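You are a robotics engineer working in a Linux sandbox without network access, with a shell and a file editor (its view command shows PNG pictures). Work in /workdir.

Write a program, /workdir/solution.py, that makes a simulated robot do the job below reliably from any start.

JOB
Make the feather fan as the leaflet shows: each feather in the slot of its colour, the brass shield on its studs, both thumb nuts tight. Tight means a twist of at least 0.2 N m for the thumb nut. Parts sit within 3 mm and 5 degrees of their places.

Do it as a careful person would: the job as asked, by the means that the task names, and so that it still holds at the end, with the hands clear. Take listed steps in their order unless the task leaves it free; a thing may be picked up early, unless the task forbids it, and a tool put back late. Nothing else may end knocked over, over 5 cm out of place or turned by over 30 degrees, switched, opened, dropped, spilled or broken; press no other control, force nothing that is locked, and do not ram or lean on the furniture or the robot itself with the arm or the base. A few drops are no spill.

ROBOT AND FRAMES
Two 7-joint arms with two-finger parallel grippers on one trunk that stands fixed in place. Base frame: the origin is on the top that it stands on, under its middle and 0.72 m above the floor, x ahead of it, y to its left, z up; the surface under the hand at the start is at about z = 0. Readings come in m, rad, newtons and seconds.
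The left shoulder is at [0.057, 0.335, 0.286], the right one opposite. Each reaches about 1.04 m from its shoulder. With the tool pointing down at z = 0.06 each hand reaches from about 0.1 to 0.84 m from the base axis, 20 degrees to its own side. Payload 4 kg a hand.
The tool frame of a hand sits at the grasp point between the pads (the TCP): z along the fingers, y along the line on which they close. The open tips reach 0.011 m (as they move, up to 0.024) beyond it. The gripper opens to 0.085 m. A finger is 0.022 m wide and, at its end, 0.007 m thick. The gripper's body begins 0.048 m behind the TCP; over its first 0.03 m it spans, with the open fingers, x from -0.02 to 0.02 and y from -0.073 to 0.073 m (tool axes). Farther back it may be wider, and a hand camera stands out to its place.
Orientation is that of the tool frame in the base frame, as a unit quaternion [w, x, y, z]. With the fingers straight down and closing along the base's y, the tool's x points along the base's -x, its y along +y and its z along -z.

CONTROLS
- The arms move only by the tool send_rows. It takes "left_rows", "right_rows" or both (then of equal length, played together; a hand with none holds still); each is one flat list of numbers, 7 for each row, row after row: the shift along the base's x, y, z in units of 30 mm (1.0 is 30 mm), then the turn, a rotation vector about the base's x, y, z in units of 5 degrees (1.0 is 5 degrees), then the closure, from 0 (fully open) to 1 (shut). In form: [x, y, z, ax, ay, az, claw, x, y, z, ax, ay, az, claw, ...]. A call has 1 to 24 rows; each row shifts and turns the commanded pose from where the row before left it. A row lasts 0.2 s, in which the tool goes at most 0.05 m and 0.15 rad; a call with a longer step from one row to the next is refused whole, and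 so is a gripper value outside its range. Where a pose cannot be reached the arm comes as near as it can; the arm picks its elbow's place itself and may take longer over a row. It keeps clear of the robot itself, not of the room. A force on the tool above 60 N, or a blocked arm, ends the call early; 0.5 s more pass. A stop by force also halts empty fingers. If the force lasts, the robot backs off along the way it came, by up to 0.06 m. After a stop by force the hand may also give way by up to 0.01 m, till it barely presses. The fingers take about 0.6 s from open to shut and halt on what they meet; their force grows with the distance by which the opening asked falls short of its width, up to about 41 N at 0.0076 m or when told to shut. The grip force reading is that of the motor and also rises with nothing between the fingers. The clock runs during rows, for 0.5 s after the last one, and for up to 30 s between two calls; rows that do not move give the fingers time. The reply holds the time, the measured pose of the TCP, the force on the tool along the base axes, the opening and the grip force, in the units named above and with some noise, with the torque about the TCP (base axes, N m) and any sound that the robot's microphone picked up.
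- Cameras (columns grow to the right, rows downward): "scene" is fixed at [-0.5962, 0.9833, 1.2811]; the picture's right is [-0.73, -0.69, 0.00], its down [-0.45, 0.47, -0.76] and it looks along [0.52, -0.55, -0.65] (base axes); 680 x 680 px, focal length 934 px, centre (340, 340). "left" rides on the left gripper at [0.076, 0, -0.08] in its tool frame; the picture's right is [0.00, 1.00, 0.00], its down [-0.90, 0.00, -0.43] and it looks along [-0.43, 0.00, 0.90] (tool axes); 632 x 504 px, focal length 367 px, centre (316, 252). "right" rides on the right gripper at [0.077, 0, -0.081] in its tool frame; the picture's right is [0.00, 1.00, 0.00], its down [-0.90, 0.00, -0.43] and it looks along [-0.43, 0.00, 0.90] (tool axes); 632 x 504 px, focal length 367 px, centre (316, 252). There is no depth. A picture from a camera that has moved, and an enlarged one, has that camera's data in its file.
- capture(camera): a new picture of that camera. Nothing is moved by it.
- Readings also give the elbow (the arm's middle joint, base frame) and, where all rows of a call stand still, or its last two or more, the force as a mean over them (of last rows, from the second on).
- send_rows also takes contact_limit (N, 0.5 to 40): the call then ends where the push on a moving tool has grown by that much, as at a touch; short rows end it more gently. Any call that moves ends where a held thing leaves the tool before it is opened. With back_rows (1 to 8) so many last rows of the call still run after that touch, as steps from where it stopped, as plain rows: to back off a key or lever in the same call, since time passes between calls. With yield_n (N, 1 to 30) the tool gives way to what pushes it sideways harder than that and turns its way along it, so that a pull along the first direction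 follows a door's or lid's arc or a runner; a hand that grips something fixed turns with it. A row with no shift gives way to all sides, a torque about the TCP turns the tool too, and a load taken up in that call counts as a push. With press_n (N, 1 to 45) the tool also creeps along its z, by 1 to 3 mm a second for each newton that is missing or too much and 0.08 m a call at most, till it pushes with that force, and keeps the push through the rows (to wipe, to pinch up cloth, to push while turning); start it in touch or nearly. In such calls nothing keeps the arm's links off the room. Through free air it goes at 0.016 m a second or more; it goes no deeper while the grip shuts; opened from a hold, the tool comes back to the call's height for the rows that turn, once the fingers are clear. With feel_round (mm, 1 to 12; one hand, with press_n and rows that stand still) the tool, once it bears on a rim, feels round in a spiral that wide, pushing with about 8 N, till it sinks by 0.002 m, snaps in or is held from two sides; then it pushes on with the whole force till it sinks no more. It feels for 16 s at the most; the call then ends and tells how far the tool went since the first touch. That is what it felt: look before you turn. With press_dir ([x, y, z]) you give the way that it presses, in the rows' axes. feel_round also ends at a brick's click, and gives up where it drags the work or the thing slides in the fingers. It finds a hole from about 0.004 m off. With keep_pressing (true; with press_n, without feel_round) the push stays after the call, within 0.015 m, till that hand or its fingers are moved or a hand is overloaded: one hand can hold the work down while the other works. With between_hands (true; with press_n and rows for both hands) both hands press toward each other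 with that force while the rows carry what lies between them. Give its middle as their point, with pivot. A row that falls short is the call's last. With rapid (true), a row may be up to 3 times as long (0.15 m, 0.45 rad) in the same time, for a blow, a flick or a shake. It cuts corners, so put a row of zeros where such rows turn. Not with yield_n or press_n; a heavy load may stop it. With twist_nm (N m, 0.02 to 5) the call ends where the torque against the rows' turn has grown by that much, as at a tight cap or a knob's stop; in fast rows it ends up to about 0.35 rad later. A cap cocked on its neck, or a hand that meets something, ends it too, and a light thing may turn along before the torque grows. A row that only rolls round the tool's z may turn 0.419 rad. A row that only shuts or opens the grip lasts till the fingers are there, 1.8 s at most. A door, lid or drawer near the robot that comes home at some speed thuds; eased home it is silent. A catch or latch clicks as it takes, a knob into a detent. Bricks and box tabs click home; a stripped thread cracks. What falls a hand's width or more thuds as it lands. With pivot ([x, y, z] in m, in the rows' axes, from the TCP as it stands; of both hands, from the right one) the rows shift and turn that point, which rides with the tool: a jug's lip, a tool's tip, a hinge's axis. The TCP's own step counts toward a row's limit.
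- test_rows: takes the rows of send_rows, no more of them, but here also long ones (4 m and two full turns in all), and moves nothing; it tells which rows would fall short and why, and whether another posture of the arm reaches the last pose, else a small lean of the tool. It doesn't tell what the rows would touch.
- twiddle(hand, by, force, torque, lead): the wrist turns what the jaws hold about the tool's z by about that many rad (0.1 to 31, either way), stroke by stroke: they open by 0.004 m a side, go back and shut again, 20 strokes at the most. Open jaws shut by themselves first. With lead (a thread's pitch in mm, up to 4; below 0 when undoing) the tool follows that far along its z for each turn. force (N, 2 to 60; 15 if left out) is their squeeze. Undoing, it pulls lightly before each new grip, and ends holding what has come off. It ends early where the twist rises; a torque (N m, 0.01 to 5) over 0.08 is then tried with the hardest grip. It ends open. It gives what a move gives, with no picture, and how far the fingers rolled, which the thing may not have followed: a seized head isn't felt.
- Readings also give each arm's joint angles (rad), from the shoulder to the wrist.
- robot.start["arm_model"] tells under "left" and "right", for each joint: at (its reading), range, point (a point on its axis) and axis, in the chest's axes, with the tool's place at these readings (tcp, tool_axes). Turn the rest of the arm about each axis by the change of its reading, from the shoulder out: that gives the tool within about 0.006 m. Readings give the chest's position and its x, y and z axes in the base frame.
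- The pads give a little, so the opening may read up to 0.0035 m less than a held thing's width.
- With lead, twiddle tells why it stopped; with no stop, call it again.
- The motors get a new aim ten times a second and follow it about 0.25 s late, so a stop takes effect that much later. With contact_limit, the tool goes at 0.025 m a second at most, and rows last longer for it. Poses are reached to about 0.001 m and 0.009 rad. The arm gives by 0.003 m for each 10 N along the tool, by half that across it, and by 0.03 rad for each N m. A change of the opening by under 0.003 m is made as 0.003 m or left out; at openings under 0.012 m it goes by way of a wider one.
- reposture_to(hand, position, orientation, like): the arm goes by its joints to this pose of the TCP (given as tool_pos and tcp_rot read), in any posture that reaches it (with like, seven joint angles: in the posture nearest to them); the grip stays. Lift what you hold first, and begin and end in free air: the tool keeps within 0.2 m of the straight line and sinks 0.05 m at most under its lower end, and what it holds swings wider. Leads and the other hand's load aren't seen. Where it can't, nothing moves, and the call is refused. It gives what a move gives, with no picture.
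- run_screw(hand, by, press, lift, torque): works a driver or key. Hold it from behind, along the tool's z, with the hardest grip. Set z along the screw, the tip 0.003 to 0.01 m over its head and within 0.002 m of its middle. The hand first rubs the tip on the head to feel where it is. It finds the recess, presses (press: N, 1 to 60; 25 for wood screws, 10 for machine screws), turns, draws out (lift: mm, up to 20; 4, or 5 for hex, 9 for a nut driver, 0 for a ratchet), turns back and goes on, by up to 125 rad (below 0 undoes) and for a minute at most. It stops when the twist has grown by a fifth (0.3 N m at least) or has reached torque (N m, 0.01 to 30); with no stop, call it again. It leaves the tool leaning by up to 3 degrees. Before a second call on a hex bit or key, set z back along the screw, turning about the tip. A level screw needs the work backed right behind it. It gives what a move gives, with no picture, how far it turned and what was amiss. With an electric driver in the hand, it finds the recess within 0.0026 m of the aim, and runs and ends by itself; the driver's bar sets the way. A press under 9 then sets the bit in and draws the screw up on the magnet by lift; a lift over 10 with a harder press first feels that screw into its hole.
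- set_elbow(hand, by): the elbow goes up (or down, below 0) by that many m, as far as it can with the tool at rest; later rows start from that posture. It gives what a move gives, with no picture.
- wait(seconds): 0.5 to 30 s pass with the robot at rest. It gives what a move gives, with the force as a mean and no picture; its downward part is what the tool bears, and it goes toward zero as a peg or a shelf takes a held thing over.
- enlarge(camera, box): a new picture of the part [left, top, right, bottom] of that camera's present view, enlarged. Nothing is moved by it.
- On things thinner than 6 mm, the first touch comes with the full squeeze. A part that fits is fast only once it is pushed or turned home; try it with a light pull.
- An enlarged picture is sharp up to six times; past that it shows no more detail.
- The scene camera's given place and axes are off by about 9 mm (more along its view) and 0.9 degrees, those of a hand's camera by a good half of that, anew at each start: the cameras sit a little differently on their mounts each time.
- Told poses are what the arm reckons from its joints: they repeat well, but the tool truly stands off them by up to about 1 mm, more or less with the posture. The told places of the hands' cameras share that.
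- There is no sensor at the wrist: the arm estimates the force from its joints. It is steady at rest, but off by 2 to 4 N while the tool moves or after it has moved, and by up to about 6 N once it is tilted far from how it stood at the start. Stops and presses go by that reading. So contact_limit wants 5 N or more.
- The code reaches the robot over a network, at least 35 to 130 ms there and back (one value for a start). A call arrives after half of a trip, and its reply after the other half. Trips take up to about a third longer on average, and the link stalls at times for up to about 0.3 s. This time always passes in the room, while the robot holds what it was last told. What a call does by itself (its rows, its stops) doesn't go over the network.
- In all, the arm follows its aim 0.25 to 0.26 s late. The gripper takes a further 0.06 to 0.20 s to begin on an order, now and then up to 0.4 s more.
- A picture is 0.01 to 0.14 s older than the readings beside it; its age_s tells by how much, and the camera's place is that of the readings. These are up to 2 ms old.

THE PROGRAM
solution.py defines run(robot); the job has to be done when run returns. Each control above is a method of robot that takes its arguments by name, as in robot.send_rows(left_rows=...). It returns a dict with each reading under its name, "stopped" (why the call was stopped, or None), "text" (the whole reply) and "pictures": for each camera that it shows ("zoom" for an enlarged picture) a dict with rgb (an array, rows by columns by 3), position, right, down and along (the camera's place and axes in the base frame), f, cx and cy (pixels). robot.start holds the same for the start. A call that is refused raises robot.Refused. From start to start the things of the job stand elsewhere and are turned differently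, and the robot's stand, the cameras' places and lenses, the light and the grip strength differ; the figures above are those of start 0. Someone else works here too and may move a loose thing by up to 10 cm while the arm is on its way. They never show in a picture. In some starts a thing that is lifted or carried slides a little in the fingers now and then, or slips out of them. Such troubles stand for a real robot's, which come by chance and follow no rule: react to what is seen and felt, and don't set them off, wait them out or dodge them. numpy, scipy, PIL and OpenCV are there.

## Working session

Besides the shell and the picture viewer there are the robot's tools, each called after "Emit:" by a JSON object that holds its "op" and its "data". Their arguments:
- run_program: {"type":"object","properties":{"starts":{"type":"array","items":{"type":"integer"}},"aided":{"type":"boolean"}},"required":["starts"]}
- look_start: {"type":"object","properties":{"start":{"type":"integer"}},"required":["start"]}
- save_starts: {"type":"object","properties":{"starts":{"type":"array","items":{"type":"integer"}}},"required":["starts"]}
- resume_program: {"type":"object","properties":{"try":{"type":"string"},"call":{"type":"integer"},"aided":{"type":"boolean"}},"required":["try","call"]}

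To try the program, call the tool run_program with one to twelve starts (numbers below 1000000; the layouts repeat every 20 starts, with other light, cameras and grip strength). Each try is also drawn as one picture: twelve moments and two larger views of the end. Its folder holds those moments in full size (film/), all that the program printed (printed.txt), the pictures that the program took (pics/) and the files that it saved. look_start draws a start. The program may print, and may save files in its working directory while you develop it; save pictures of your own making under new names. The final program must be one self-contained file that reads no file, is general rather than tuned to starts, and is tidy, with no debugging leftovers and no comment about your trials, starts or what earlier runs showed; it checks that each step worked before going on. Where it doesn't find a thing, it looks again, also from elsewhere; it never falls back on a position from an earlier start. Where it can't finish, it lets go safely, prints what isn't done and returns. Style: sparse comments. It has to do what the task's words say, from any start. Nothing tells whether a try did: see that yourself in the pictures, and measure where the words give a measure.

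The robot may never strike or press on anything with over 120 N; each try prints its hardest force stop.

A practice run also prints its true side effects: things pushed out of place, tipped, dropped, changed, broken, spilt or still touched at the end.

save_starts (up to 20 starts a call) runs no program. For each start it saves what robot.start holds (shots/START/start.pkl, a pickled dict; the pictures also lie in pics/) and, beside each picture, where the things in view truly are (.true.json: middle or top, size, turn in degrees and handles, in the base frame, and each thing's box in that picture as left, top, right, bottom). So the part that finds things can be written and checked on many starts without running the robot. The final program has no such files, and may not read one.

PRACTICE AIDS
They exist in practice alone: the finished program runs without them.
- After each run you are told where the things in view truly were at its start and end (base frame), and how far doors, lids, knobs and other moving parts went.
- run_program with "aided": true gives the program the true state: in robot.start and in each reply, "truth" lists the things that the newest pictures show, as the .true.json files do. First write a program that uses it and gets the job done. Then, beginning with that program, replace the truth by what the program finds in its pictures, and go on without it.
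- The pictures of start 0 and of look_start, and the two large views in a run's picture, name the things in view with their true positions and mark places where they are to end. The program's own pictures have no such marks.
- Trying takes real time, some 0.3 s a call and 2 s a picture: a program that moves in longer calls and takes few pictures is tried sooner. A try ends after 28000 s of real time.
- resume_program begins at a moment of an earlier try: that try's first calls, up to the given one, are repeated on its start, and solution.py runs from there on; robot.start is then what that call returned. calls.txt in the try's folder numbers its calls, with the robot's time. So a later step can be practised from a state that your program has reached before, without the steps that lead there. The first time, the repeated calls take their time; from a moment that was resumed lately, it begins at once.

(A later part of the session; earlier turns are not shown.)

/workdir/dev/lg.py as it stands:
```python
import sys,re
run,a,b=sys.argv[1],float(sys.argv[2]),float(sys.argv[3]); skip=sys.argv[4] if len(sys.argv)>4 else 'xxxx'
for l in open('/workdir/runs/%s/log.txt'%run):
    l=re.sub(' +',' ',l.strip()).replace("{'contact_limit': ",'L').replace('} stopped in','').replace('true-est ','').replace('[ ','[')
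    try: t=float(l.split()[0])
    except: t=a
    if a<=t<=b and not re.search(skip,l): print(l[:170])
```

View /workdir/pics/m.png

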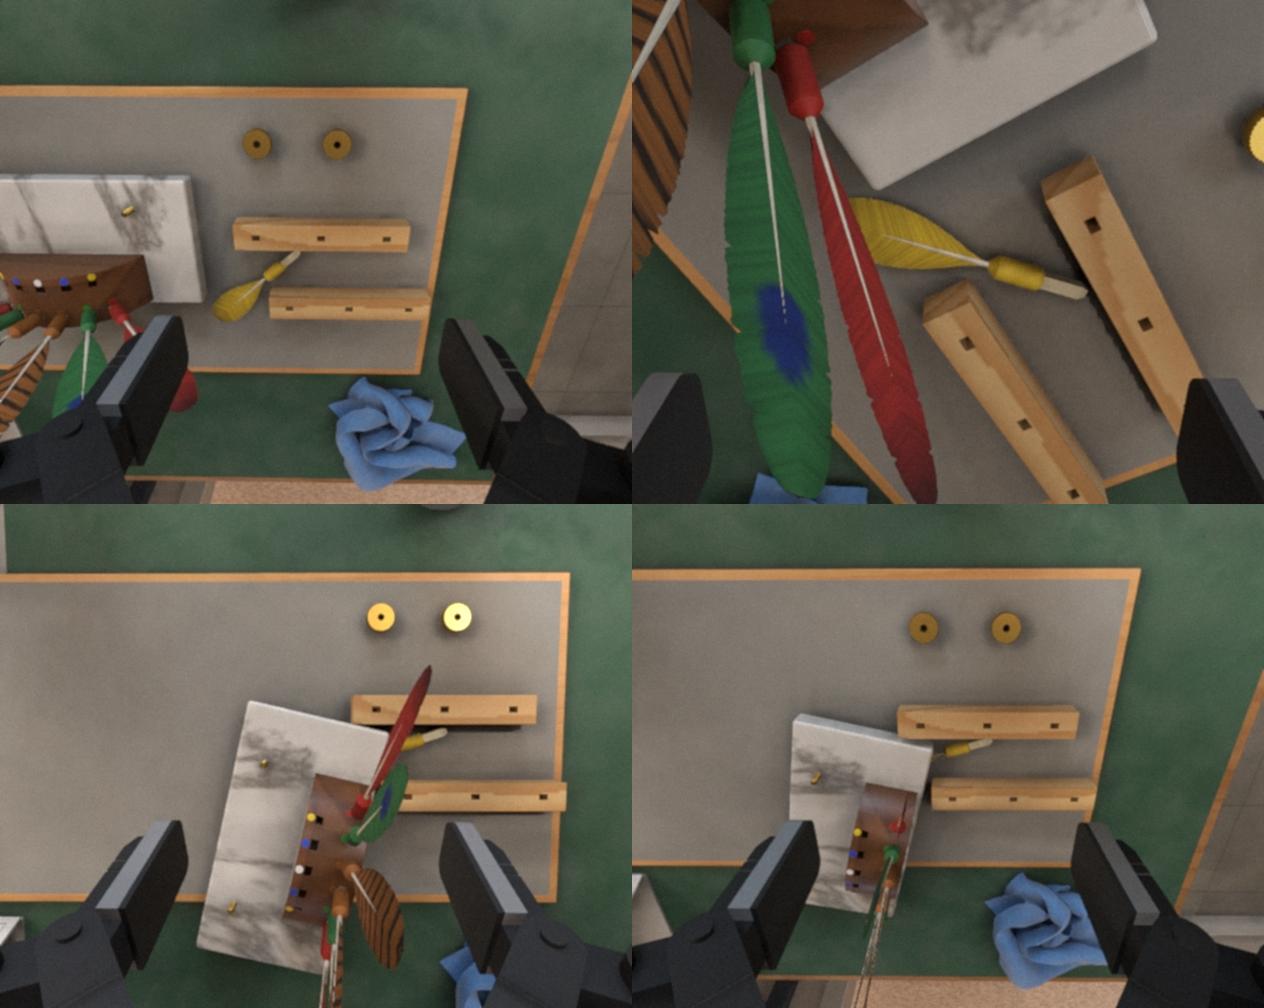

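```bash
cd /workdir/dev; grep -n "def viewpoint" -A8 v2.py w1.py v1.py; cat sm.sh; for s in 81 84; do echo == $s; ./sm.sh 026_start$s 150 | tail -45; done
```

```text
v2.py:121:def viewpoint(target, heading, tilt, distance):
v2.py-122-    return shift(*target) @ pointing(heading, tilt) @ frame(CAMERA[:3, :3]) @ shift(z=-distance) @ inv(CAMERA)
v2.py-123-
v2.py-124-
v2.py-125-def around(point, reach):
v2.py-126-    return point[:2] - reach, point[:2] + reach
v2.py-127-
v2.py-128-
v2.py-129-class Cameras:
#!/bin/sh
# sm.sh RUN: short story of a run
grep -E "@@|MISHAP|ODD|# (push|set_down|shelve|follow_board)|examined|seized.* 0\.00[4-8]|force" ../runs/$1/log.txt | sed -E 's/  */ /g; s/array//g; s/call.*//; s/true-est//; s/ feather//g; s/, \(.feather board.*//; s/examined \(\(\[([^ ]* *[^ ]* *[^ ]* *[^ ]*) [^]]*\]\),.*\] (yaw.*)/ex \1 \2/; s/FORCED DROP at (\[[^ ]* [^ ]* [^ ]*).*/\1/; s/MISHAP go the (.*) slipped in the (.*) hand/slip \1 \2/' | cut -c1-${2:-110}
== 81
 413.1 ODD [('green', [0.222, 0.453, 0.011], -72.0, 95)
 464.2 MISHAP go the left arm finds no way to [0.2 0.4 0.2] [0.0846, 0.0846]
 474.8 MISHAP go the left arm finds no way to [0.1 0.5 0.2] [0.0846, 0.0846]
 479.6 ex  157.5, 433. , yaw -72.0 tilt 95')
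 547.6 @@ [343.7 378.5 108.6
 550.8 slip green left [0.0023, 0.0846]
 550.8 # set_down 
 581.3 ODD [('green', [0.228, 0.43, 0.012], 148.0, 94)
 648.6 MISHAP go the left arm finds no way to [0.2 0.3 0.2] [0.085, 0.0846]
 648.6 MISHAP go the left arm finds no way to [0.1 0.4 0.2] [0.085, 0.0846]
 656.6 ex 191.7, 373.3, 18.4, -50.5, yaw 148.0 tilt 94')
 728.9 @@ [373.4 242.8 119.7
 732.0 slip green left [0.0023, 0.0846]
 732.0 # set_down 
 779.6 ODD [('green', [0.355, -0.163, 0.014], 56.0, 92)
 812.9 ex  410.9, -200.9, 16.9, yaw 56.0 tilt 92')
 893.0 @@ [358.7 308.3 111.7
 896.7 slip green left [0.0023, 0.0846]
 896.7 # set_down 
 939.8 ODD [('green', [0.326, -0.178, 0.014], -120.0, 92)
 972.8 ex  383.7, -212.4, 17.4, yaw -120.0 tilt 92')
1051.6 @@ [378.7 232.9 117.8
1054.7 slip green left [0.0023, 0.0846]
1054.7 # set_down 
1099.1 ODD [('green', [0.338, -0.164, 0.014], 56.0, 92)
1131.3 ex  393.3, -201.6, 16.6, yaw 56.0 tilt 92')
1211.6 @@ [335. 403.2 103.1
1214.8 slip green left [0.0, 0.0846]
1229.7 ODD [('green', [0.342, 0.31, 0.014], 11.0, 92)
1275.5 ex 328.7, 375. , 17.1, yaw 11.0 tilt 92')
1275.5 # push 
1353.1 ex 327.1, 386.1, 16. , yaw 12.0 tilt 92')
1353.1 # push 
1430.2 ex 325.9, 387.5, 16.7, 63.9, yaw 12.0 tilt 92')
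1430.2 # push 
1502.0 ex 323.7, 403.2, 17.4, 62.2, yaw 13.0 tilt 92')
1502.0 # push 
1573.4 ex 319.2, 408. , 17.1, yaw 14.0 tilt 92')
1604.3 MISHAP seize the left hand does not get to the green 
1618.9 ODD [('green', [0.335, 0.344, 0.014], 14.0, 92)
1665.3 ex 319.3, 408. , 16.9, yaw 14.0 tilt 92')
1696.0 MISHAP seize the left hand does not get to the green 
1710.6 ODD [('green', [0.335, 0.344, 0.014], 14.0, 92)
1756.3 ex 319.4, 408.1, 17.1, 61.2, yaw 14.0 tilt 92')
1787.1 MISHAP seize the left hand does not get to the green 
== 84
 264.6 @@ [385.4 271.8 110.
 267.8 slip green left [0.0023, 0.0853]
 267.8 # set_down 
 301.1 ODD [('green', [0.226, 0.43, 0.012], -32.0, 94)
 362.5 MISHAP go the left arm finds no way to [0.2 0.3 0.2] [0.0853, 0.0853]
 362.5 MISHAP go the left arm finds no way to [0.1 0.4 0.2] [0.0853, 0.0853]
 370.6 ex 190. , 373.4, 17.2, yaw -32.0 tilt 94')
 445.1 @@ [386.8 224.8 117.2
 448.4 slip green left [0.0021, 0.0853]
 448.4 # set_down 
 496.9 ODD [('green', [0.326, -0.185, 0.014], -127.0, 92)
 531.4 ex  380.2, -226. , yaw -127.0 tilt 92')
 565.6 MISHAP seize the left hand does not get to the green 
 585.2 ODD [('green', [0.326, -0.185, 0.014], -127.0, 92)
 623.2 ex  379.9, -226. , yaw -127.0 tilt 92')
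 757.8 @@ [387.1 210.1 124.8
 761.0 slip green left [0.0, 0.0204]
 777.3 ODD [('green', [0.423, 0.275, 0.014], -30.0, 92)
 840.3 ex 389.2, 216.1, 15.9, -48.2, yaw -30.0 tilt 92')
 908.7 @@ [359.5 310.3 111.8
 912.4 slip green left [0.0023, 0.0853]
 912.4 # set_down 
 956.6 ODD [('green', [0.348, -0.178, 0.014], -123.0, 92)
 990.3 ex  404. , -214.2, yaw -123.0 tilt 92')
1090.1 @@ [357.2 239.9 107.5
1093.7 slip red left [0.0, 0.0853]
1109.6 ODD [('red', [0.328, 0.284, 0.022], 170.0, 98)
1172.2 ex 315.8, 217.6, 31.8, -68.6, yaw 170.0 tilt 98')
1194.3 MISHAP seize the left hand does not get to the red 
1215.8 ODD [('red', [0.328, 0.284, 0.022], 170.0, 98)
1282.5 ex 315.9, 217.7, 31.7, -68.6, yaw 170.0 tilt 98')
1307.9 MISHAP seize the left hand does not get to the red 
1329.5 ODD [('red', [0.328, 0.284, 0.022], 170.0, 98)
1394.7 ex 315.9, 217.8, 31.4, -68. yaw 170.0 tilt 98')
1418.0 MISHAP seize the left hand does not get to the red 
1439.6 ODD [('red', [0.328, 0.284, 0.022], 170.0, 98)
1504.8 ex 315.9, 217.7, 31.9, -67.9, yaw 170.0 tilt 98')
1565.2 @@ [333. 310.7 108.9
1568.5 slip red left [0.0, 0.0853]
```

```bash
cd /workdir/dev; python lg.py 026_start81 1275 1700 'search|find_|align.*recover|follow_foot|# (let_go|fill|redraw|recover)|adopt' | cut -c1-140; echo; python lg.py 026_start84 531 566 'search'; python lg.py 026_start84 1172 1200 'search';  python lg.py 026_start84 1282 1310 'search'; python lg.py 026_start84 1394 1420 'search'; python lg.py 026_start84 1504 1570 'search'; grep -n "def approach" -A4 w1.py; grep -n "PINCHES =" -B1 -A2 w1.py
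```

```text
1275.5 examined (array([328.7, 375. , 17.1, 63.9, 73.8, -58.6]), '[1. 0.8 -0.5] yaw 11.0 tilt 92')
1275.5 # pick_up call 503 real 2189
1275.5 # push call 503 real 2190
1298.7 stop L6 row 8 ( F [-0.1, 0.2, 1.8] o 0.0
1353.1 examined (array([327.1, 386.1, 16. , 63.9, 73.5, -57.8]), '[-0. -0. -0.6] yaw 12.0 tilt 92')
1353.1 # pick_up call 526 real 2319
1353.1 # push call 526 real 2319
1376.1 stop L6 row 8 ( F [0.9, -0.6, 1.5] o 0.0
1430.2 examined (array([325.9, 387.5, 16.7, 63.9, 73.2, -57.3]), '[0.7 -0.2 -0.2] yaw 12.0 tilt 92')
1430.2 # pick_up call 549 real 2436
1430.2 # push call 549 real 2437
1454.5 stop L6 row 9 ( F [1.2, 0.5, 1.6] o 0.0
1457.7 stop L9 row 8 ( F [0.7, -0.6, -1.2] o 0.0
1502.0 examined (array([323.7, 403.2, 17.4, 62.2, 75.1, -58.2]), '[1.2 0. -0.2] yaw 13.0 tilt 92')
1502.0 # pick_up call 570 real 2551
1502.0 # push call 570 real 2551
1526.5 stop L6 row 11 F [0.7, 0.4, 1.4] o 0.0
1530.2 stop L9 row 5 ( F [0.6, 0.5, 0.5] o 0.0
1573.4 examined (array([319.2, 408. , 17.1, 60.9, 75.5, -57.6]), '[1.4 0.3 -1. ] yaw 14.0 tilt 92')
1573.4 # pick_up call 591 real 2669
1601.7 stop L5 row 6 ( F [1.0, -0.8, 2.2] o 0.0133
1604.3 MISHAP seize the left hand does not get to the green feather
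1604.3 the left hand does not get to the green feather
1618.9 ODD [('green feather', [0.335, 0.344, 0.014], 14.0, 92), ('feather board', [0.33, 0.0, 0.016], -90.0, 0)]
1665.3 examined (array([319.3, 408. , 16.9, 61.1, 75.8, -57.5]), '[0.8 0.3 -1. ] yaw 14.0 tilt 92')
1665.3 # pick_up call 621 real 2799
1693.3 stop L5 row 7 ( F [0.3, 0.2, 1.6] o 0.0137
1696.0 MISHAP seize the left hand does not get to the green feather
1696.0 the left hand does not get to the green feather

531.4 align 91 examine<recover 0.45 [380.2 -226. 16.6 -108.1 36.9 104.5]
531.4 examined (array([380.2, -226. , 16.6, -108.1, 36.9, 104.5]), '[0.1 0. 1. ] yaw -127.0 tilt 92')
531.4 adopt False
531.4 # redraw call 216 real 895
531.4 # pick_up call 216 real 895
559.1 align 92 pick_up<recover 0.49 [0.5 0.4 -0.1 0.4 0.1 -0.3]
561.9 stop L5 row 12 F [0.8, -1.1, -1.0] o 0.0141
565.6 MISHAP seize the left hand does not get to the green feather
565.6 the left hand does not get to the green feather
565.6 # let_go call 224 real 944
1172.2 align 187 examine<recover 0.49 [315.8 217.6 31.8 -68.6 77.8 55.7]
1172.2 examined (array([315.8, 217.6, 31.8, -68.6, 77.8, 55.7]), '[0.5 0.1 1.2] yaw 170.0 tilt 98')
1172.2 adopt False
1172.2 # redraw call 472 real 2071
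1172.2 # pick_up call 472 real 2071
1188.0 align 188 pick_up<recover 0.54 [0.2 -0.1 -0.3 -0. 0.1 0.8]
1190.5 stop L5 row 11 F [0.2, -2.8, 1.2] o 0.0199
1194.3 MISHAP seize the left hand does not get to the red feather
1194.3 the left hand does not get to the red feather
1194.3 # let_go call 479 real 2101
1197.3 # follow_foot call 480 real 2104
1282.5 align 198 examine<recover 0.48 [315.9 217.7 31.7 -68.6 77.8 55.8]
1282.5 examined (array([315.9, 217.7, 31.7, -68.6, 77.8, 55.8]), '[0.4 0.2 1.1] yaw 170.0 tilt 98')
1282.5 adopt False
1282.5 # redraw call 506 real 2240
1282.5 # pick_up call 506 real 2240
1301.4 align 199 pick_up<recover 0.55 [0.1 -0. -0.5 0.1 -0. 0.6]
1304.0 stop L5 row 13 F [-1.0, -1.8, -1.0] o 0.0195
1307.9 MISHAP seize the left hand does not get to the red feather
1307.9 the left hand does not get to the red feather
1307.9 # let_go call 513 real 2274
1394.7 align 208 examine<recover 0.48 [315.9 217.8 31.4 -68. 78.5 56.4]
1394.7 examined (array([315.9, 217.8, 31.4, -68. , 78.5, 56.4]), '[0. 0.2 0.9] yaw 170.0 tilt 98')
1394.7 adopt False
1394.7 # redraw call 540 real 2400
1394.7 # pick_up call 540 real 2400
1412.0 align 209 pick_up<recover 0.54 [-0.3 -0.1 -0.7 -0. 0.1 0.7]
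1414.4 stop L5 row 11 F [-2.3, -1.3, 1.6] o 0.0199
1418.0 MISHAP seize the left hand does not get to the red feather
1418.0 the left hand does not get to the red feather
1418.0 # let_go call 547 real 2431
1504.8 align 221 examine<recover 0.47 [315.9 217.7 31.9 -67.9 78.8 56.6]
1504.8 examined (array([315.9, 217.7, 31.9, -67.9, 78.8, 56.6]), '[0.5 0.2 1.1] yaw 170.0 tilt 98')
1504.8 adopt False
1504.8 # redraw call 575 real 2559
1504.8 # pick_up call 575 real 2559
1521.9 align 222 pick_up<recover 0.53 [-0.2 -0. -0.3 0. 0.1 0.7]
1528.7 seized left (-165, 38) 0.0115 26.7
1531.1 route left 2 0.12 m 2.0 rad x 0.33-0.35 z<0.14 q6 1.1 1.6
1538.8 align 223 sight_tang<insert 0.48 [-0.3 -0.8 -0.7 0. 0.2 -0. ]
1538.8 align 224 sight_tang<insert 0.48 [0.1 -0. -0.2 -0.1 0.2 -0. ]
1541.3 align 225 sight_tang<insert 0.32 [0.3 -0.2 -0.2 -0.2 0. -0.1]
1541.3 align 226 sight_tang<insert 0.32 [0.2 0. -0.3 -0.1 -0.1 -0.1]
1541.3 align 227 sight_socket<insert 0.33 [-0.2 -0.2 0.1 0. 0. 0. ]
1541.3 held [-0.1 -0.4 -0.2] yaw -88.0 tilt 0 o 0.0115
1545.3 stop L9 row 6 ( F [-1.4, -2.5, 3.0] o 0.0115
1547.5 IN u=-0.4
1551.7 released 0.02
1551.7 align 228 sight_seated<deliver 0.55 [-0.6 -0.7 -1.3 0. -0. 0. ]
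1551.7 DONE [0.2 0.4 -0.5] yaw -88.0 tilt 0
1551.7 ## red [300.0, 327.0] -> 40 left (-165, 30) call 595 real 2635
1557.0 align 229 sight_racked<transfer 0.42 [0.3 -0.1 -0.5 0. 0. 0. ]
1557.0 share 0.99 red
1561.0 seized left (-165, 30) 0.0115 27.2
1564.2 route left 1 0.14 m 0.4 rad x 0.34-0.40 z<0.15 q6 1.3 1.4
1565.2 @@ FORCED DROP at [333. 310.7 108.9 -5.9 0.7 0.6]
1568.5 MISHAP go the red feather slipped in the left hand [0.0, 0.0853]
1568.5 the red feather slipped in the left hand
1568.5 # let_go call 605 real 2659
74:def approach(tool):
75-    return [shift(z=.06) @ tool @ shift(z=-.04), tool @ shift(z=-.025), tool]
76-
77-
78-def laid_down(grasp):
57-# where a lying feather can be pinched: how far from the collar's middle, how thick it is there, at which tilts
58:PINCHES = ((0, .0117, (30, 38, 45, 60, 90)), (-.01, .0117, (45, 60, 90)), (.009, .0117, (90,)), (-.028, .0062, (60, 90)))
59-PADS = shift(-.008, 0, .019)
60-GRASPS = [(heading, tilt) for headings, tilts in (((-15, 15, 165, 195), (30, 25, 35, 22)),
```

```bash
cd /workdir/dev; for s in 80 82 83 85; do echo == $s; ./sm.sh 026_start$s 120 | grep -vE "slip .*0\.002|set_down|finds no way" | tail -28; done
```

```text
== 80
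 301.2 ODD [('green', [0.209, 0.453, 0.009], -90.0, 90)
 404.0 ex 142.4, 452.8, 9.4, -20. yaw -90.0 tilt 90')
 511.8 ex  308.8, -135.3, 16.4, yaw 89.0 tilt 92')
 636.0 @@ [367.2 218.9 111.9
 639.3 slip red left [0.0, 0.0851]
 655.6 ODD [('red', [0.321, 0.263, 0.028], 163.0, 99)
 715.4 ex 309.3, 197.8, 38.7, -95.3, yaw 163.0 tilt 99')
 829.7 ex  249.2, -162. , yaw 105.0 tilt 92')
 924.2 ex 273.2, -96.7, 16.4, 113.1, yaw 61.0 tilt 92')
1035.7 ex  368.1, -138.2, 16.1, yaw -91.0 tilt 92')
1118.6 @@ [384.2 191.1 123.
1121.8 slip red left [0.0, 0.0851]
1138.3 ODD [('red', [0.344, 0.274, 0.025], -5.0, 98)
1197.6 ex 333.6, 208.3, 34.7, -80.1, yaw -5.0 tilt 98')
1318.6 @@ [400. 313. 116.
1321.6 slip yellow left [0.0, 0.0851]
1337.3 ODD [('yellow', [0.434, 0.253, 0.014], -158.0, 93)
1392.0 ex 418.8, 293.7, 14.7, 55.7, yaw -158.0 tilt 93')
1563.6 ODD [('feather board', [0.33, 0.0, 0.016], -90.0, 0)]
1697.6 @@ [ 396.4 -269.9
1701.0 slip white left [0.0, 0.0205]
1720.6 ODD [('white', [0.368, -0.276, 0.036], -72.0, 93)
1756.0 ex  410.3, -262.4, 39.3, yaw -72.0 tilt 93')
1842.9 ex  388.2, -132.5, 17.1, yaw -89.0 tilt 93')
1944.8 @@ [281.7 302.3 117.7
1948.1 slip white right [0.0209, 0.0]
1956.8 ODD [('white', [0.252, 0.377, 0.014], -171.0, 93)
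2017.0 ex 259.3, 332.8, 16.9, -78.7, yaw -171.0 tilt 93')
== 82
 732.5 seized left (30, 90) 0.0071 27.8
 810.2 ex  338.8, -179.3, 16.4, yaw 56.0 tilt 92')
1061.2 @@ [291.3 213.9 128.7
1064.3 slip yellow right [0.0205, 0.0]
1072.8 ODD [('yellow', [0.281, 0.272, 0.022], -20.0, 82)
1129.6 ex 278.8, 226.8, 16.6, -79.5, yaw -20.0 tilt 82')
1234.6 ex  406.9, -137.8, 17.4, yaw 79.0 tilt 93')
1361.6 @@ [314. 227. 128.7
1364.7 slip yellow right [0.0208, 0.0]
1372.8 ODD [('yellow', [0.282, 0.284, 0.032], 32.0, 107)
1431.9 ex  299.8, 244.8, 44.8, yaw 32.0 tilt 107')
1555.2 @@ [307.4 247.7 126.2
1558.2 slip yellow right [0.0208, 0.0]
1567.7 ODD [('yellow', [0.347, 0.273, 0.014], 177.0, 93)
1628.4 ex 344.9, 227.5, 16.7, -75.6, yaw 177.0 tilt 93')
1700.7 MISHAP insert the yellow does not go in [0.0121, 0.0849]
1702.7 # shelve 
1739.6 MISHAP insert the yellow does not go in [0.0121, 0.0849]
1776.5 ODD [('yellow', [0.253, 0.447, 0.012], 121.0, 98)
1822.5 ex  214.7, 424.6, 19.3, yaw 121.0 tilt 98')
1965.6 @@ [ 336.2 -214.
1969.1 slip blue left [0.0, 0.0205]
1988.5 ODD [('blue', [0.319, -0.283, 0.023], -94.0, 80)
2018.2 examined None
2082.3 ex  321.5, -239.7, 18.9, yaw -94.0 tilt 80')
2082.3 # push 
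2180.2 ex  321.7, -239.9, 17.8, yaw -94.0 tilt 80')
2180.2 # push 
== 83
 650.2 ODD [('brown', [0.361, 0.174, 0.048], -173.0, 65)
 695.2 ex 353.2, 234.9, 19.4, 45.4, yaw -173.0 tilt 65')
 934.7 @@ [310. 232.1 147.3
 937.9 slip yellow right [0.0203, 0.0]
 947.2 ODD [('yellow', [0.339, 0.335, 0.014], 179.0, 93)
1012.6 ex 339.4, 290.8, 17. , yaw 179.0 tilt 93')
1103.9 ex 261.7, -93.7, 16.5, 111.9, yaw 57.0 tilt 93')
1443.3 @@ [ 356. -243.2
1446.4 slip white left [0.0, 0.0208]
1468.8 ODD [('white', [0.356, -0.164, 0.023], -81.0, 80)
1501.7 examined None
1538.1 examined None
1626.0 examined None
1696.2 examined None
1737.6 examined None
1737.6 MISHAP recover a white is not to be found [0.0853, 0.0853]
1763.3 ODD [('white', [0.356, -0.164, 0.023], -81.0, 80)
1803.9 examined None
1842.9 examined None
1913.5 examined None
1955.6 examined None
1990.6 examined None
2057.3 examined None
2057.3 MISHAP recover a white is not to be found [0.0853, 0.0853]
2068.8 ODD [('white', [0.356, -0.164, 0.023], -81.0, 80)
2095.3 examined None
2116.0 examined None
2140.3 examined None
== 85
 784.5 ODD [('green', [0.235, 0.381, 0.019], -45.0, 87)
 831.7 ex 283.3, 427.2, 15.2, 96.9, yaw -45.0 tilt 87')
 861.7 seized left (-30, 90) 0.0071 36.7
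 938.3 ex  268.8, -169.7, 16.6, yaw 98.0 tilt 92')
1035.9 MISHAP insert the green does not go in [0.0115, 0.0853]
1037.9 # shelve 
1078.6 MISHAP insert the green does not go in [0.0115, 0.0853]
1122.7 ODD [('green', [0.282, -0.153, 0.014], -88.0, 92)
1155.3 ex  348.8, -151.1, 17. yaw -88.0 tilt 92')
1259.2 @@ [331.1 310.4 108.8
1262.3 slip red left [0.0, 0.0853]
1277.2 ODD [('red', [0.326, 0.214, 0.03], 156.0, 78)
1338.1 ex 352.8, 274.3, 15.4, 77.2, yaw 156.0 tilt 78')
1491.2 @@ [345.9 317. 148.3
1494.3 slip yellow left [0.0, 0.0205]
1510.2 ODD [('yellow', [0.416, 0.308, 0.029], -60.0, 107)
1561.1 ex  378.7, 286.3, 42.4, yaw -60.0 tilt 107')
1585.5 seized left (-180, 60) 0.0071 36.3
1672.4 ex  380.6, -177.2, 17. yaw 59.0 tilt 93')
1788.5 @@ [282.9 297.6 113.6
1791.6 slip yellow right [0.0205, 0.0]
1800.2 ODD [('yellow', [0.277, 0.382, 0.02], 168.0, 83)
1861.1 ex 272.9, 337.3, 16.1, -77.5, yaw 168.0 tilt 83')
1861.1 # push 
1969.2 ex 272.9, 337.7, 16.1, -78.9, yaw 168.0 tilt 83')
1969.2 # push 
2100.0 ex 272.8, 337.6, 15.7, -77.4, yaw 168.0 tilt 83')
2100.0 # push 
```

```bash
cd /workdir/dev; python lg.py 026_start85 1861 2200 'search|find_|align.*recover|follow_foot|# (let_go|fill|redraw|recover)|adopt|align' | cut -c1-140; echo; python lg.py 026_start82 2082 2200 'search|find_|align.*recover|follow_foot|# (let_go|fill|redraw|recover)|adopt|align' | cut -c1-140; echo;  python lg.py 026_start83 1446 1760 'follow_foot|# (let_go|fill|redraw|recover)|adopt' | cut -c1-190
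```

```text
1861.1 examined (array([272.9, 337.3, 16.1, -77.5, 32.3, 30. ]), '[1.8 0.8 0.5] yaw 168.0 tilt 83')
1861.1 # pick_up call 723 real 3161
1861.1 # push call 723 real 3161
1900.0 stop L6 row 5 ( F [-1.4, 0.6, 3.5] o 0.0
1969.2 examined (array([272.9, 337.7, 16.1, -78.9, 33.3, 30. ]), '[0.8 -0.1 0.1] yaw 168.0 tilt 83')
1969.2 # pick_up call 747 real 3317
1969.2 # push call 747 real 3318
2007.2 stop L6 row 4 ( F [-1.1, 0.1, 2.6] o 0.0
2036.6 REFUSED reposture_to it found no way there; nothing moved [-1.85, 0.62, -2.58, 2.32, 0.32, 1.38, 2.27] [-1.2, 0.63, -1.55, 1.91, 0.47
2038.9 REFUSED reposture_to it found no way there; nothing moved [-1.85, 0.62, -2.58, 2.32, 0.32, 1.38, 2.27] [-1.48, 0.67, -2.07, 2.11, 0.4
2040.3 REFUSED reposture_to it found no way there; nothing moved [-1.85, 0.62, -2.58, 2.32, 0.32, 1.38, 2.27] [-1.58, 0.69, -2.32, 2.21, 0.3
2040.3 REFUSED reposture_to it found no way there; nothing moved [1.09, -0.59, 0.41, 2.34, 0.23, 1.36, 2.35] [-1.58, 0.69, -2.32, 2.21, 0.39
2044.8 REFUSED reposture_to it found no way there; nothing moved [1.09, -0.59, 0.41, 2.34, 0.23, 1.36, 2.35] [-0.33, 0.05, -1.04, 2.27, 0.31
2047.3 REFUSED reposture_to it found no way there; nothing moved [1.09, -0.59, 0.41, 2.34, 0.23, 1.36, 2.35] [0.4, -0.27, -0.29, 2.3, 0.27, 
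2052.4 REFUSED reposture_to it found no way there; nothing moved [-2.05, 0.57, -2.63, 2.32, 0.28, 1.34, 2.43] [-1.25, 0.4, -1.97, 2.15, 0.29
2054.4 REFUSED reposture_to it found no way there; nothing moved [-2.05, 0.57, -2.63, 2.32, 0.28, 1.34, 2.43] [-1.71, 0.46, -2.31, 2.23, 0.2
2055.6 REFUSED reposture_to it found no way there; nothing moved [-2.05, 0.57, -2.63, 2.32, 0.28, 1.34, 2.43] [-1.75, 0.56, -2.43, 2.27, 0.3
2057.0 REFUSED reposture_to it found no way there; nothing moved [1.17, -0.61, 0.43, 2.34, 0.25, 1.38, 2.29] [-1.56, 0.49, -2.31, 2.2, 0.29,
2061.3 REFUSED reposture_to it found no way there; nothing moved [1.17, -0.61, 0.43, 2.34, 0.25, 1.38, 2.29] [-0.19, -0.07, -0.92, 2.27, 0.2
2063.8 REFUSED reposture_to it found no way there; nothing moved [1.17, -0.61, 0.43, 2.34, 0.25, 1.38, 2.29] [0.46, -0.34, -0.26, 2.3, 0.26,
2063.8 REFUSED reposture_to it found no way there; nothing moved [-1.09, 0.9, -2.57, 2.31, 0.44, 1.64, 1.5] [0.46, -0.34, -0.26, 2.3, 0.26, 
2063.8 REFUSED reposture_to it found no way there; nothing moved [-0.31, 0.28, -1.41, 2.31, 0.35, 1.52, 1.9] [0.46, -0.34, -0.26, 2.3, 0.26,
2063.8 REFUSED reposture_to it found no way there; nothing moved [0.07, -0.03, -0.84, 2.31, 0.3, 1.47, 2.1] [0.46, -0.34, -0.26, 2.3, 0.26, 
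2063.8 MISHAP go the left arm finds no way to [0.2 0.3 0.3] [0.0853, 0.0]
2100.0 examined (array([272.8, 337.6, 15.7, -77.4, 32.5, 30.4]), '[1.6 0.4 0.3] yaw 168.0 tilt 83')
2100.0 # pick_up call 796 real 3495
2100.0 # push call 796 real 3495
2135.9 stop L6 row 6 ( F [-1.5, -1.0, 3.1] o 0.0
2195.8 END -40 red [1.7 -4.5 -1.5] yaw 90.0 tilt 44
2195.8 END -24 green [-0.3 -4.1 -2.3] yaw -90.0 tilt 27
2195.8 END -8 brown [-0.2 -3.9 -2.1] yaw -90.0 tilt 11
2195.8 END 8 brown [-1.1 5.5 -1.9] yaw -90.0 tilt 12
2195.8 END 24 green [-1. 5.7 -1.6] yaw -90.0 tilt 28
2195.8 END 40 red [-1. 5.8 -0.4] yaw -90.0 tilt 44
2195.8 END -32 yellow [-28.8 -286.6 141.9] yaw -90.0 tilt 0
2195.8 END -16 blue [-28.7 -287.7 35.8] yaw -90.0 tilt 0
2195.8 END 0 white [51.2 -411.2 -49.5] yaw -90.0 tilt 0
2195.8 END 16 blue [-28.7 -325.7 -140.1] yaw -90.0 tilt 0
2195.8 END 32 yellow [-50.7 245.8 50.4] yaw 168.0 tilt 83
2195.8 END [('marble fan foot', [0.31, 0.085, 0.045], -90.0, 0), ('brass shield', [0.215, -0.29, 0.044], -90.0, 0), ('thumb nut', [0.215, 0.
2195.8 real 3629

2082.3 examined (array([321.5, -239.7, 18.9, 79.5, -12.8, 7.4]), '[0.3 -3.3 -1.1] yaw -94.0 tilt 80')
2082.3 # pick_up call 816 real 3494
2082.3 # push call 816 real 3494
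2108.8 stop L6 row 5 ( F [1.9, 2.9, 0.3] o 0.0
2180.2 examined (array([321.7, -239.9, 17.8, 79.1, -6.5, 1.7]), '[-0.2 -2.9 -1.1] yaw -94.0 tilt 80')
2180.2 # pick_up call 843 real 3613
2180.2 # push call 843 real 3613
2199.0 END -40 red [0.6 -4.7 -1.3] yaw -90.0 tilt 44
2199.0 END -24 green [0.9 -4.4 -2.2] yaw -90.0 tilt 27
2199.0 END -8 brown [-0.8 -4.1 -2.1] yaw -90.0 tilt 12
2199.0 END 8 brown [4.6 5.2 -1.9] yaw -90.0 tilt 12
2199.0 END 24 green [1.9 5.4 -1.8] yaw -90.0 tilt 27
2199.0 END 40 red [1.2 5.6 -0.6] yaw 90.0 tilt 44
2199.0 END -32 yellow [1. 107.2 -71.1] yaw -90.0 tilt 36
2199.0 END -16 blue [-12.8 -348.4 -1.9] yaw -94.0 tilt 80
2199.0 END 0 white [47.8 -411.6 -49.5] yaw -90.0 tilt 0
2199.0 END 16 blue [-12.8 -357.3 -204.3] yaw -94.0 tilt 80
2199.0 END 32 yellow [1. 4.4 -1.4] yaw -90.0 tilt 36
2199.0 END [('marble fan foot', [0.31, 0.085, 0.045], -90.0, 0), ('brass shield', [0.215, -0.29, 0.044], -90.0, 0), ('thumb nut', [0.215, 0.
2199.0 real 3639

1446.4 MISHAP go the white feather slipped in the left hand [0.0, 0.0208]
1446.4 the white feather slipped in the left hand
1468.8 search find_foot<sight_dots green [('0.72', 314, 85, -2)]
1468.8 ODD [('white feather', [0.356, -0.164, 0.023], -81.0, 80), ('feather board', [0.33, 0.0, 0.016], -90.0, 0)]
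1481.3 search find_in_sockets<recover white [('0.09', 311, -233, 47)]
1481.3 search find_feather<recover white [('0.97', 480, -389, 62), ('0.95', 370, 6, 18), ('0.94', 508, -466, 11), ('0.90', 507, -400, 18), ('0.88', 502, -384, 18), ('0.87
1481.3 align 234 recover<fill 0.22 [-0.4 -0.4 -0.8 2. 0.5 2.1]
1481.3 align 235 recover<fill 0.32 [-2. 1.5 -0.4 0.1 0.6 -1. ]
1481.3 align 236 recover<fill 0.27 [2.5 1.5 0.8 1.7 0.5 -6.3]
1481.3 align 237 recover<fill 0.26 [2.9 -3.4 2.1 -1.5 -0.8 3.6]
1481.3 align 238 recover<fill 0.23 [1. 0.5 0.7 0. 0.5 2.6]
1481.3 align 239 recover<fill 0.26 [0.2 -0.4 -1.1 -1.7 -0.8 1.5]
1481.3 search find_feather<recover white [('1.01', 468, -375, 81), ('0.97', 480, -389, 62), ('0.95', 481, -393, 61), ('0.94', 501, -394, 29), ('0.94', 494, -392, 43), ('0
1481.3 align 240 recover<fill 0.31 [-1.7 0.6 -1.8 1.8 0. -8.7]
1481.3 align 241 recover<fill 0.22 [-0.4 -0.4 -0.8 2. 0.5 2.1]
1481.3 align 242 recover<fill 0.19 [0.5 -0.2 0.6 0.4 0.5 -1.3]
1481.3 align 243 recover<fill 0.19 [1.3 -3.5 0.1 -1. 0.5 -2.5]
1481.3 align 244 recover<fill 0.22 [0.8 -2.9 1.1 -1.1 0.4 4.4]
1481.3 align 245 recover<fill 0.28 [0.3 2.1 -0.1 1.3 -0.7 -7. ]
1501.7 search find_feather<examine white [('0.89', 252, -13, 19), ('0.84', 371, -1, 23), ('0.83', 247, 35, 5), ('0.82', 340, -23, 33), ('0.81', 248, 37, 16), ('0.81', 267
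1501.7 search find_in_sockets<examine white [('0.43', 324, 84, 73)]
1501.7 align 246 examine<recover 0.27 [337.2 -31. 27.8 -127.1 17.8 126. ]
1501.7 examined None
1538.1 search find_feather<examine white [('0.98', 514, -503, 3), ('0.96', 506, -401, 59), ('0.95', 506, -401, 58), ('0.94', 508, -473, 56), ('0.92', 511, -421, 49), ('0.
1538.1 search find_in_sockets<examine white [('0.13', 380, -261, 41)]
1538.1 align 247 examine<recover 0.23 [507.2 -504.8 7.1 -68.8 56.3 58.1]
1538.1 examined None
1581.3 search find_in_sockets<recover white [('0.12', 332, 64, 81)]
1581.3 search find_feather<recover white [('0.92', 505, -424, 42), ('0.91', 483, -413, 59), ('0.91', 490, -412, 50), ('0.88', 373, 10, 16), ('0.88', 510, -422, 36), ('0.8
1581.3 align 248 recover<fill 0.18 [1.6 3.3 0.2 1.1 -0.1 0.1]
1581.3 align 249 recover<fill 0.19 [-0.8 -2.7 0.4 -0.3 0.7 -3.3]
1581.3 align 250 recover<fill 0.16 [0.6 -3.7 -1.5 -1.6 0. -1. ]
1581.3 align 251 recover<fill 0.28 [-2.8 0.6 -1.4 1.8 -0.2 2.1]
1581.3 align 252 recover<fill 0.11 [0.4 -0.3 0.5 0.1 -0.3 -3.5]
1581.3 align 253 recover<fill 0.20 [-3.1 -2.7 0.5 1. 3. 7.9]
1581.3 search find_feather<recover white [('0.91', 484, -412, 57), ('0.89', 483, -413, 59), ('0.88', 510, -422, 36), ('0.86', 500, -370, 19), ('0.86', 535, -409, 7), ('0.
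1581.3 align 254 recover<fill 0.19 [-0.2 -2.7 0. -0.6 0.6 0.7]
1581.3 align 255 recover<fill 0.19 [-0.1 -2.8 -0.9 -0.8 -0.4 -1.6]
1581.3 align 256 recover<fill 0.11 [0.4 -0.3 0.5 0.1 -0.3 -3.5]
1581.3 align 257 recover<fill 0.21 [-0.1 1.2 -2. 1.5 0.3 1.1]
1581.3 align 258 recover<fill 0.18 [0.8 3.8 -1.1 1.1 -0.1 5.1]
1626.0 search find_feather<examine white [('0.95', 506, -400, 53), ('0.95', 504, -487, 52), ('0.92', 505, -489, 22), ('0.91', 509, -415, 40), ('0.91', 518, -419, 28), ('0
1626.0 search find_in_sockets<examine white [('0.15', 374, -268, 33)]
1626.0 align 259 examine<recover 0.31 [365.5 -242. 46.2 23.7 -16.7 47.5]
1626.0 examined None
1660.6 search find_in_sockets<recover white [('0.26', 333, 63, 75)]
1660.6 search find_feather<recover white [('1.01', 349, -26, 22), ('0.95', 470, -10, 20), ('0.92', 323, -12, 18), ('0.89', 349, 201, 30), ('0.89', 362, 177, 27), ('0.87',
1660.6 align 260 recover<fill 0.25 [-1.2 0.2 -0.5 -1. -1.1 2.5]
1660.6 align 261 recover<fill 0.13 [-1.5 0.9 -0.7 1. 0.2 -4. ]
1660.6 align 262 recover<fill 0.26 [0.5 -2.1 -1. -0.9 -1.4 -0.7]
1660.6 align 263 recover<fill 0.29 [-2.3 0.5 -5.1 0.1 1.3 14.2]
1660.6 align 264 recover<fill 0.14 [-2.4 2. -3.9 -0.9 2.1 1.9]
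1660.6 align 265 recover<fill 0.29 [0.5 -2. -3.7 -1.5 -0.8 -0. ]
1660.6 search find_feather<recover white [('0.95', 467, -9, 22), ('0.92', 430, 18, 61), ('0.85', 455, -3, 25), ('0.83', 444, 6, 44), ('0.82', 440, 2, 28), ('0.77', 457, -
1660.6 align 266 recover<fill 0.13 [1.5 -1. 0.6 0.5 -1.3 -3.6]
1660.6 align 267 recover<fill 0.09 [-1.6 -1.2 -0.3 -0.8 1.4 1.3]
1660.6 align 268 recover<fill 0.05 [0.6 -0.7 0. -0.2 0.5 2. ]
1660.6 align 269 recover<fill 0.10 [0.4 -1.1 0.1 -0.6 -0.2 0.4]
1660.6 align 270 recover<fill 0.14 [1.7 -1.3 -0.7 -0.8 0.6 -3.2]
1660.6 align 271 recover<fill 0.09 [0.1 -0.2 0.1 -0.3 0.4 -0.8]
1696.2 search find_feather<examine white [('0.82', 254, -12, 18), ('0.77', 266, -29, 31), ('0.77', 347, -23, 19), ('0.70', 327, -7, 31), ('0.69', 334, -22, 32), ('0.68', 
1696.2 search find_in_sockets<examine white [('0.25', 341, 53, 92)]
1696.2 align 272 examine<recover 0.29 [266.5 -30.6 27.1 67.6 72.3 73. ]
1696.2 examined None
1737.6 search find_feather<examine white [('0.98', 348, 202, 29), ('0.92', 270, 197, 26), ('0.89', 330, 202, 29), ('0.88', 288, 202, 31), ('0.83', 248, 110, 2), ('0.82', 
1737.6 search find_in_sockets<examine white [('0.62', 324, 82, 73)]
1737.6 align 273 examine<recover 0.25 [346.4 204.4 24. 57.2 -82.3 -44.5]
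1737.6 examined None
1737.6 MISHAP recover a white feather is not to be found [0.0853, 0.0853]
1737.6 a white feather is not to be found
```

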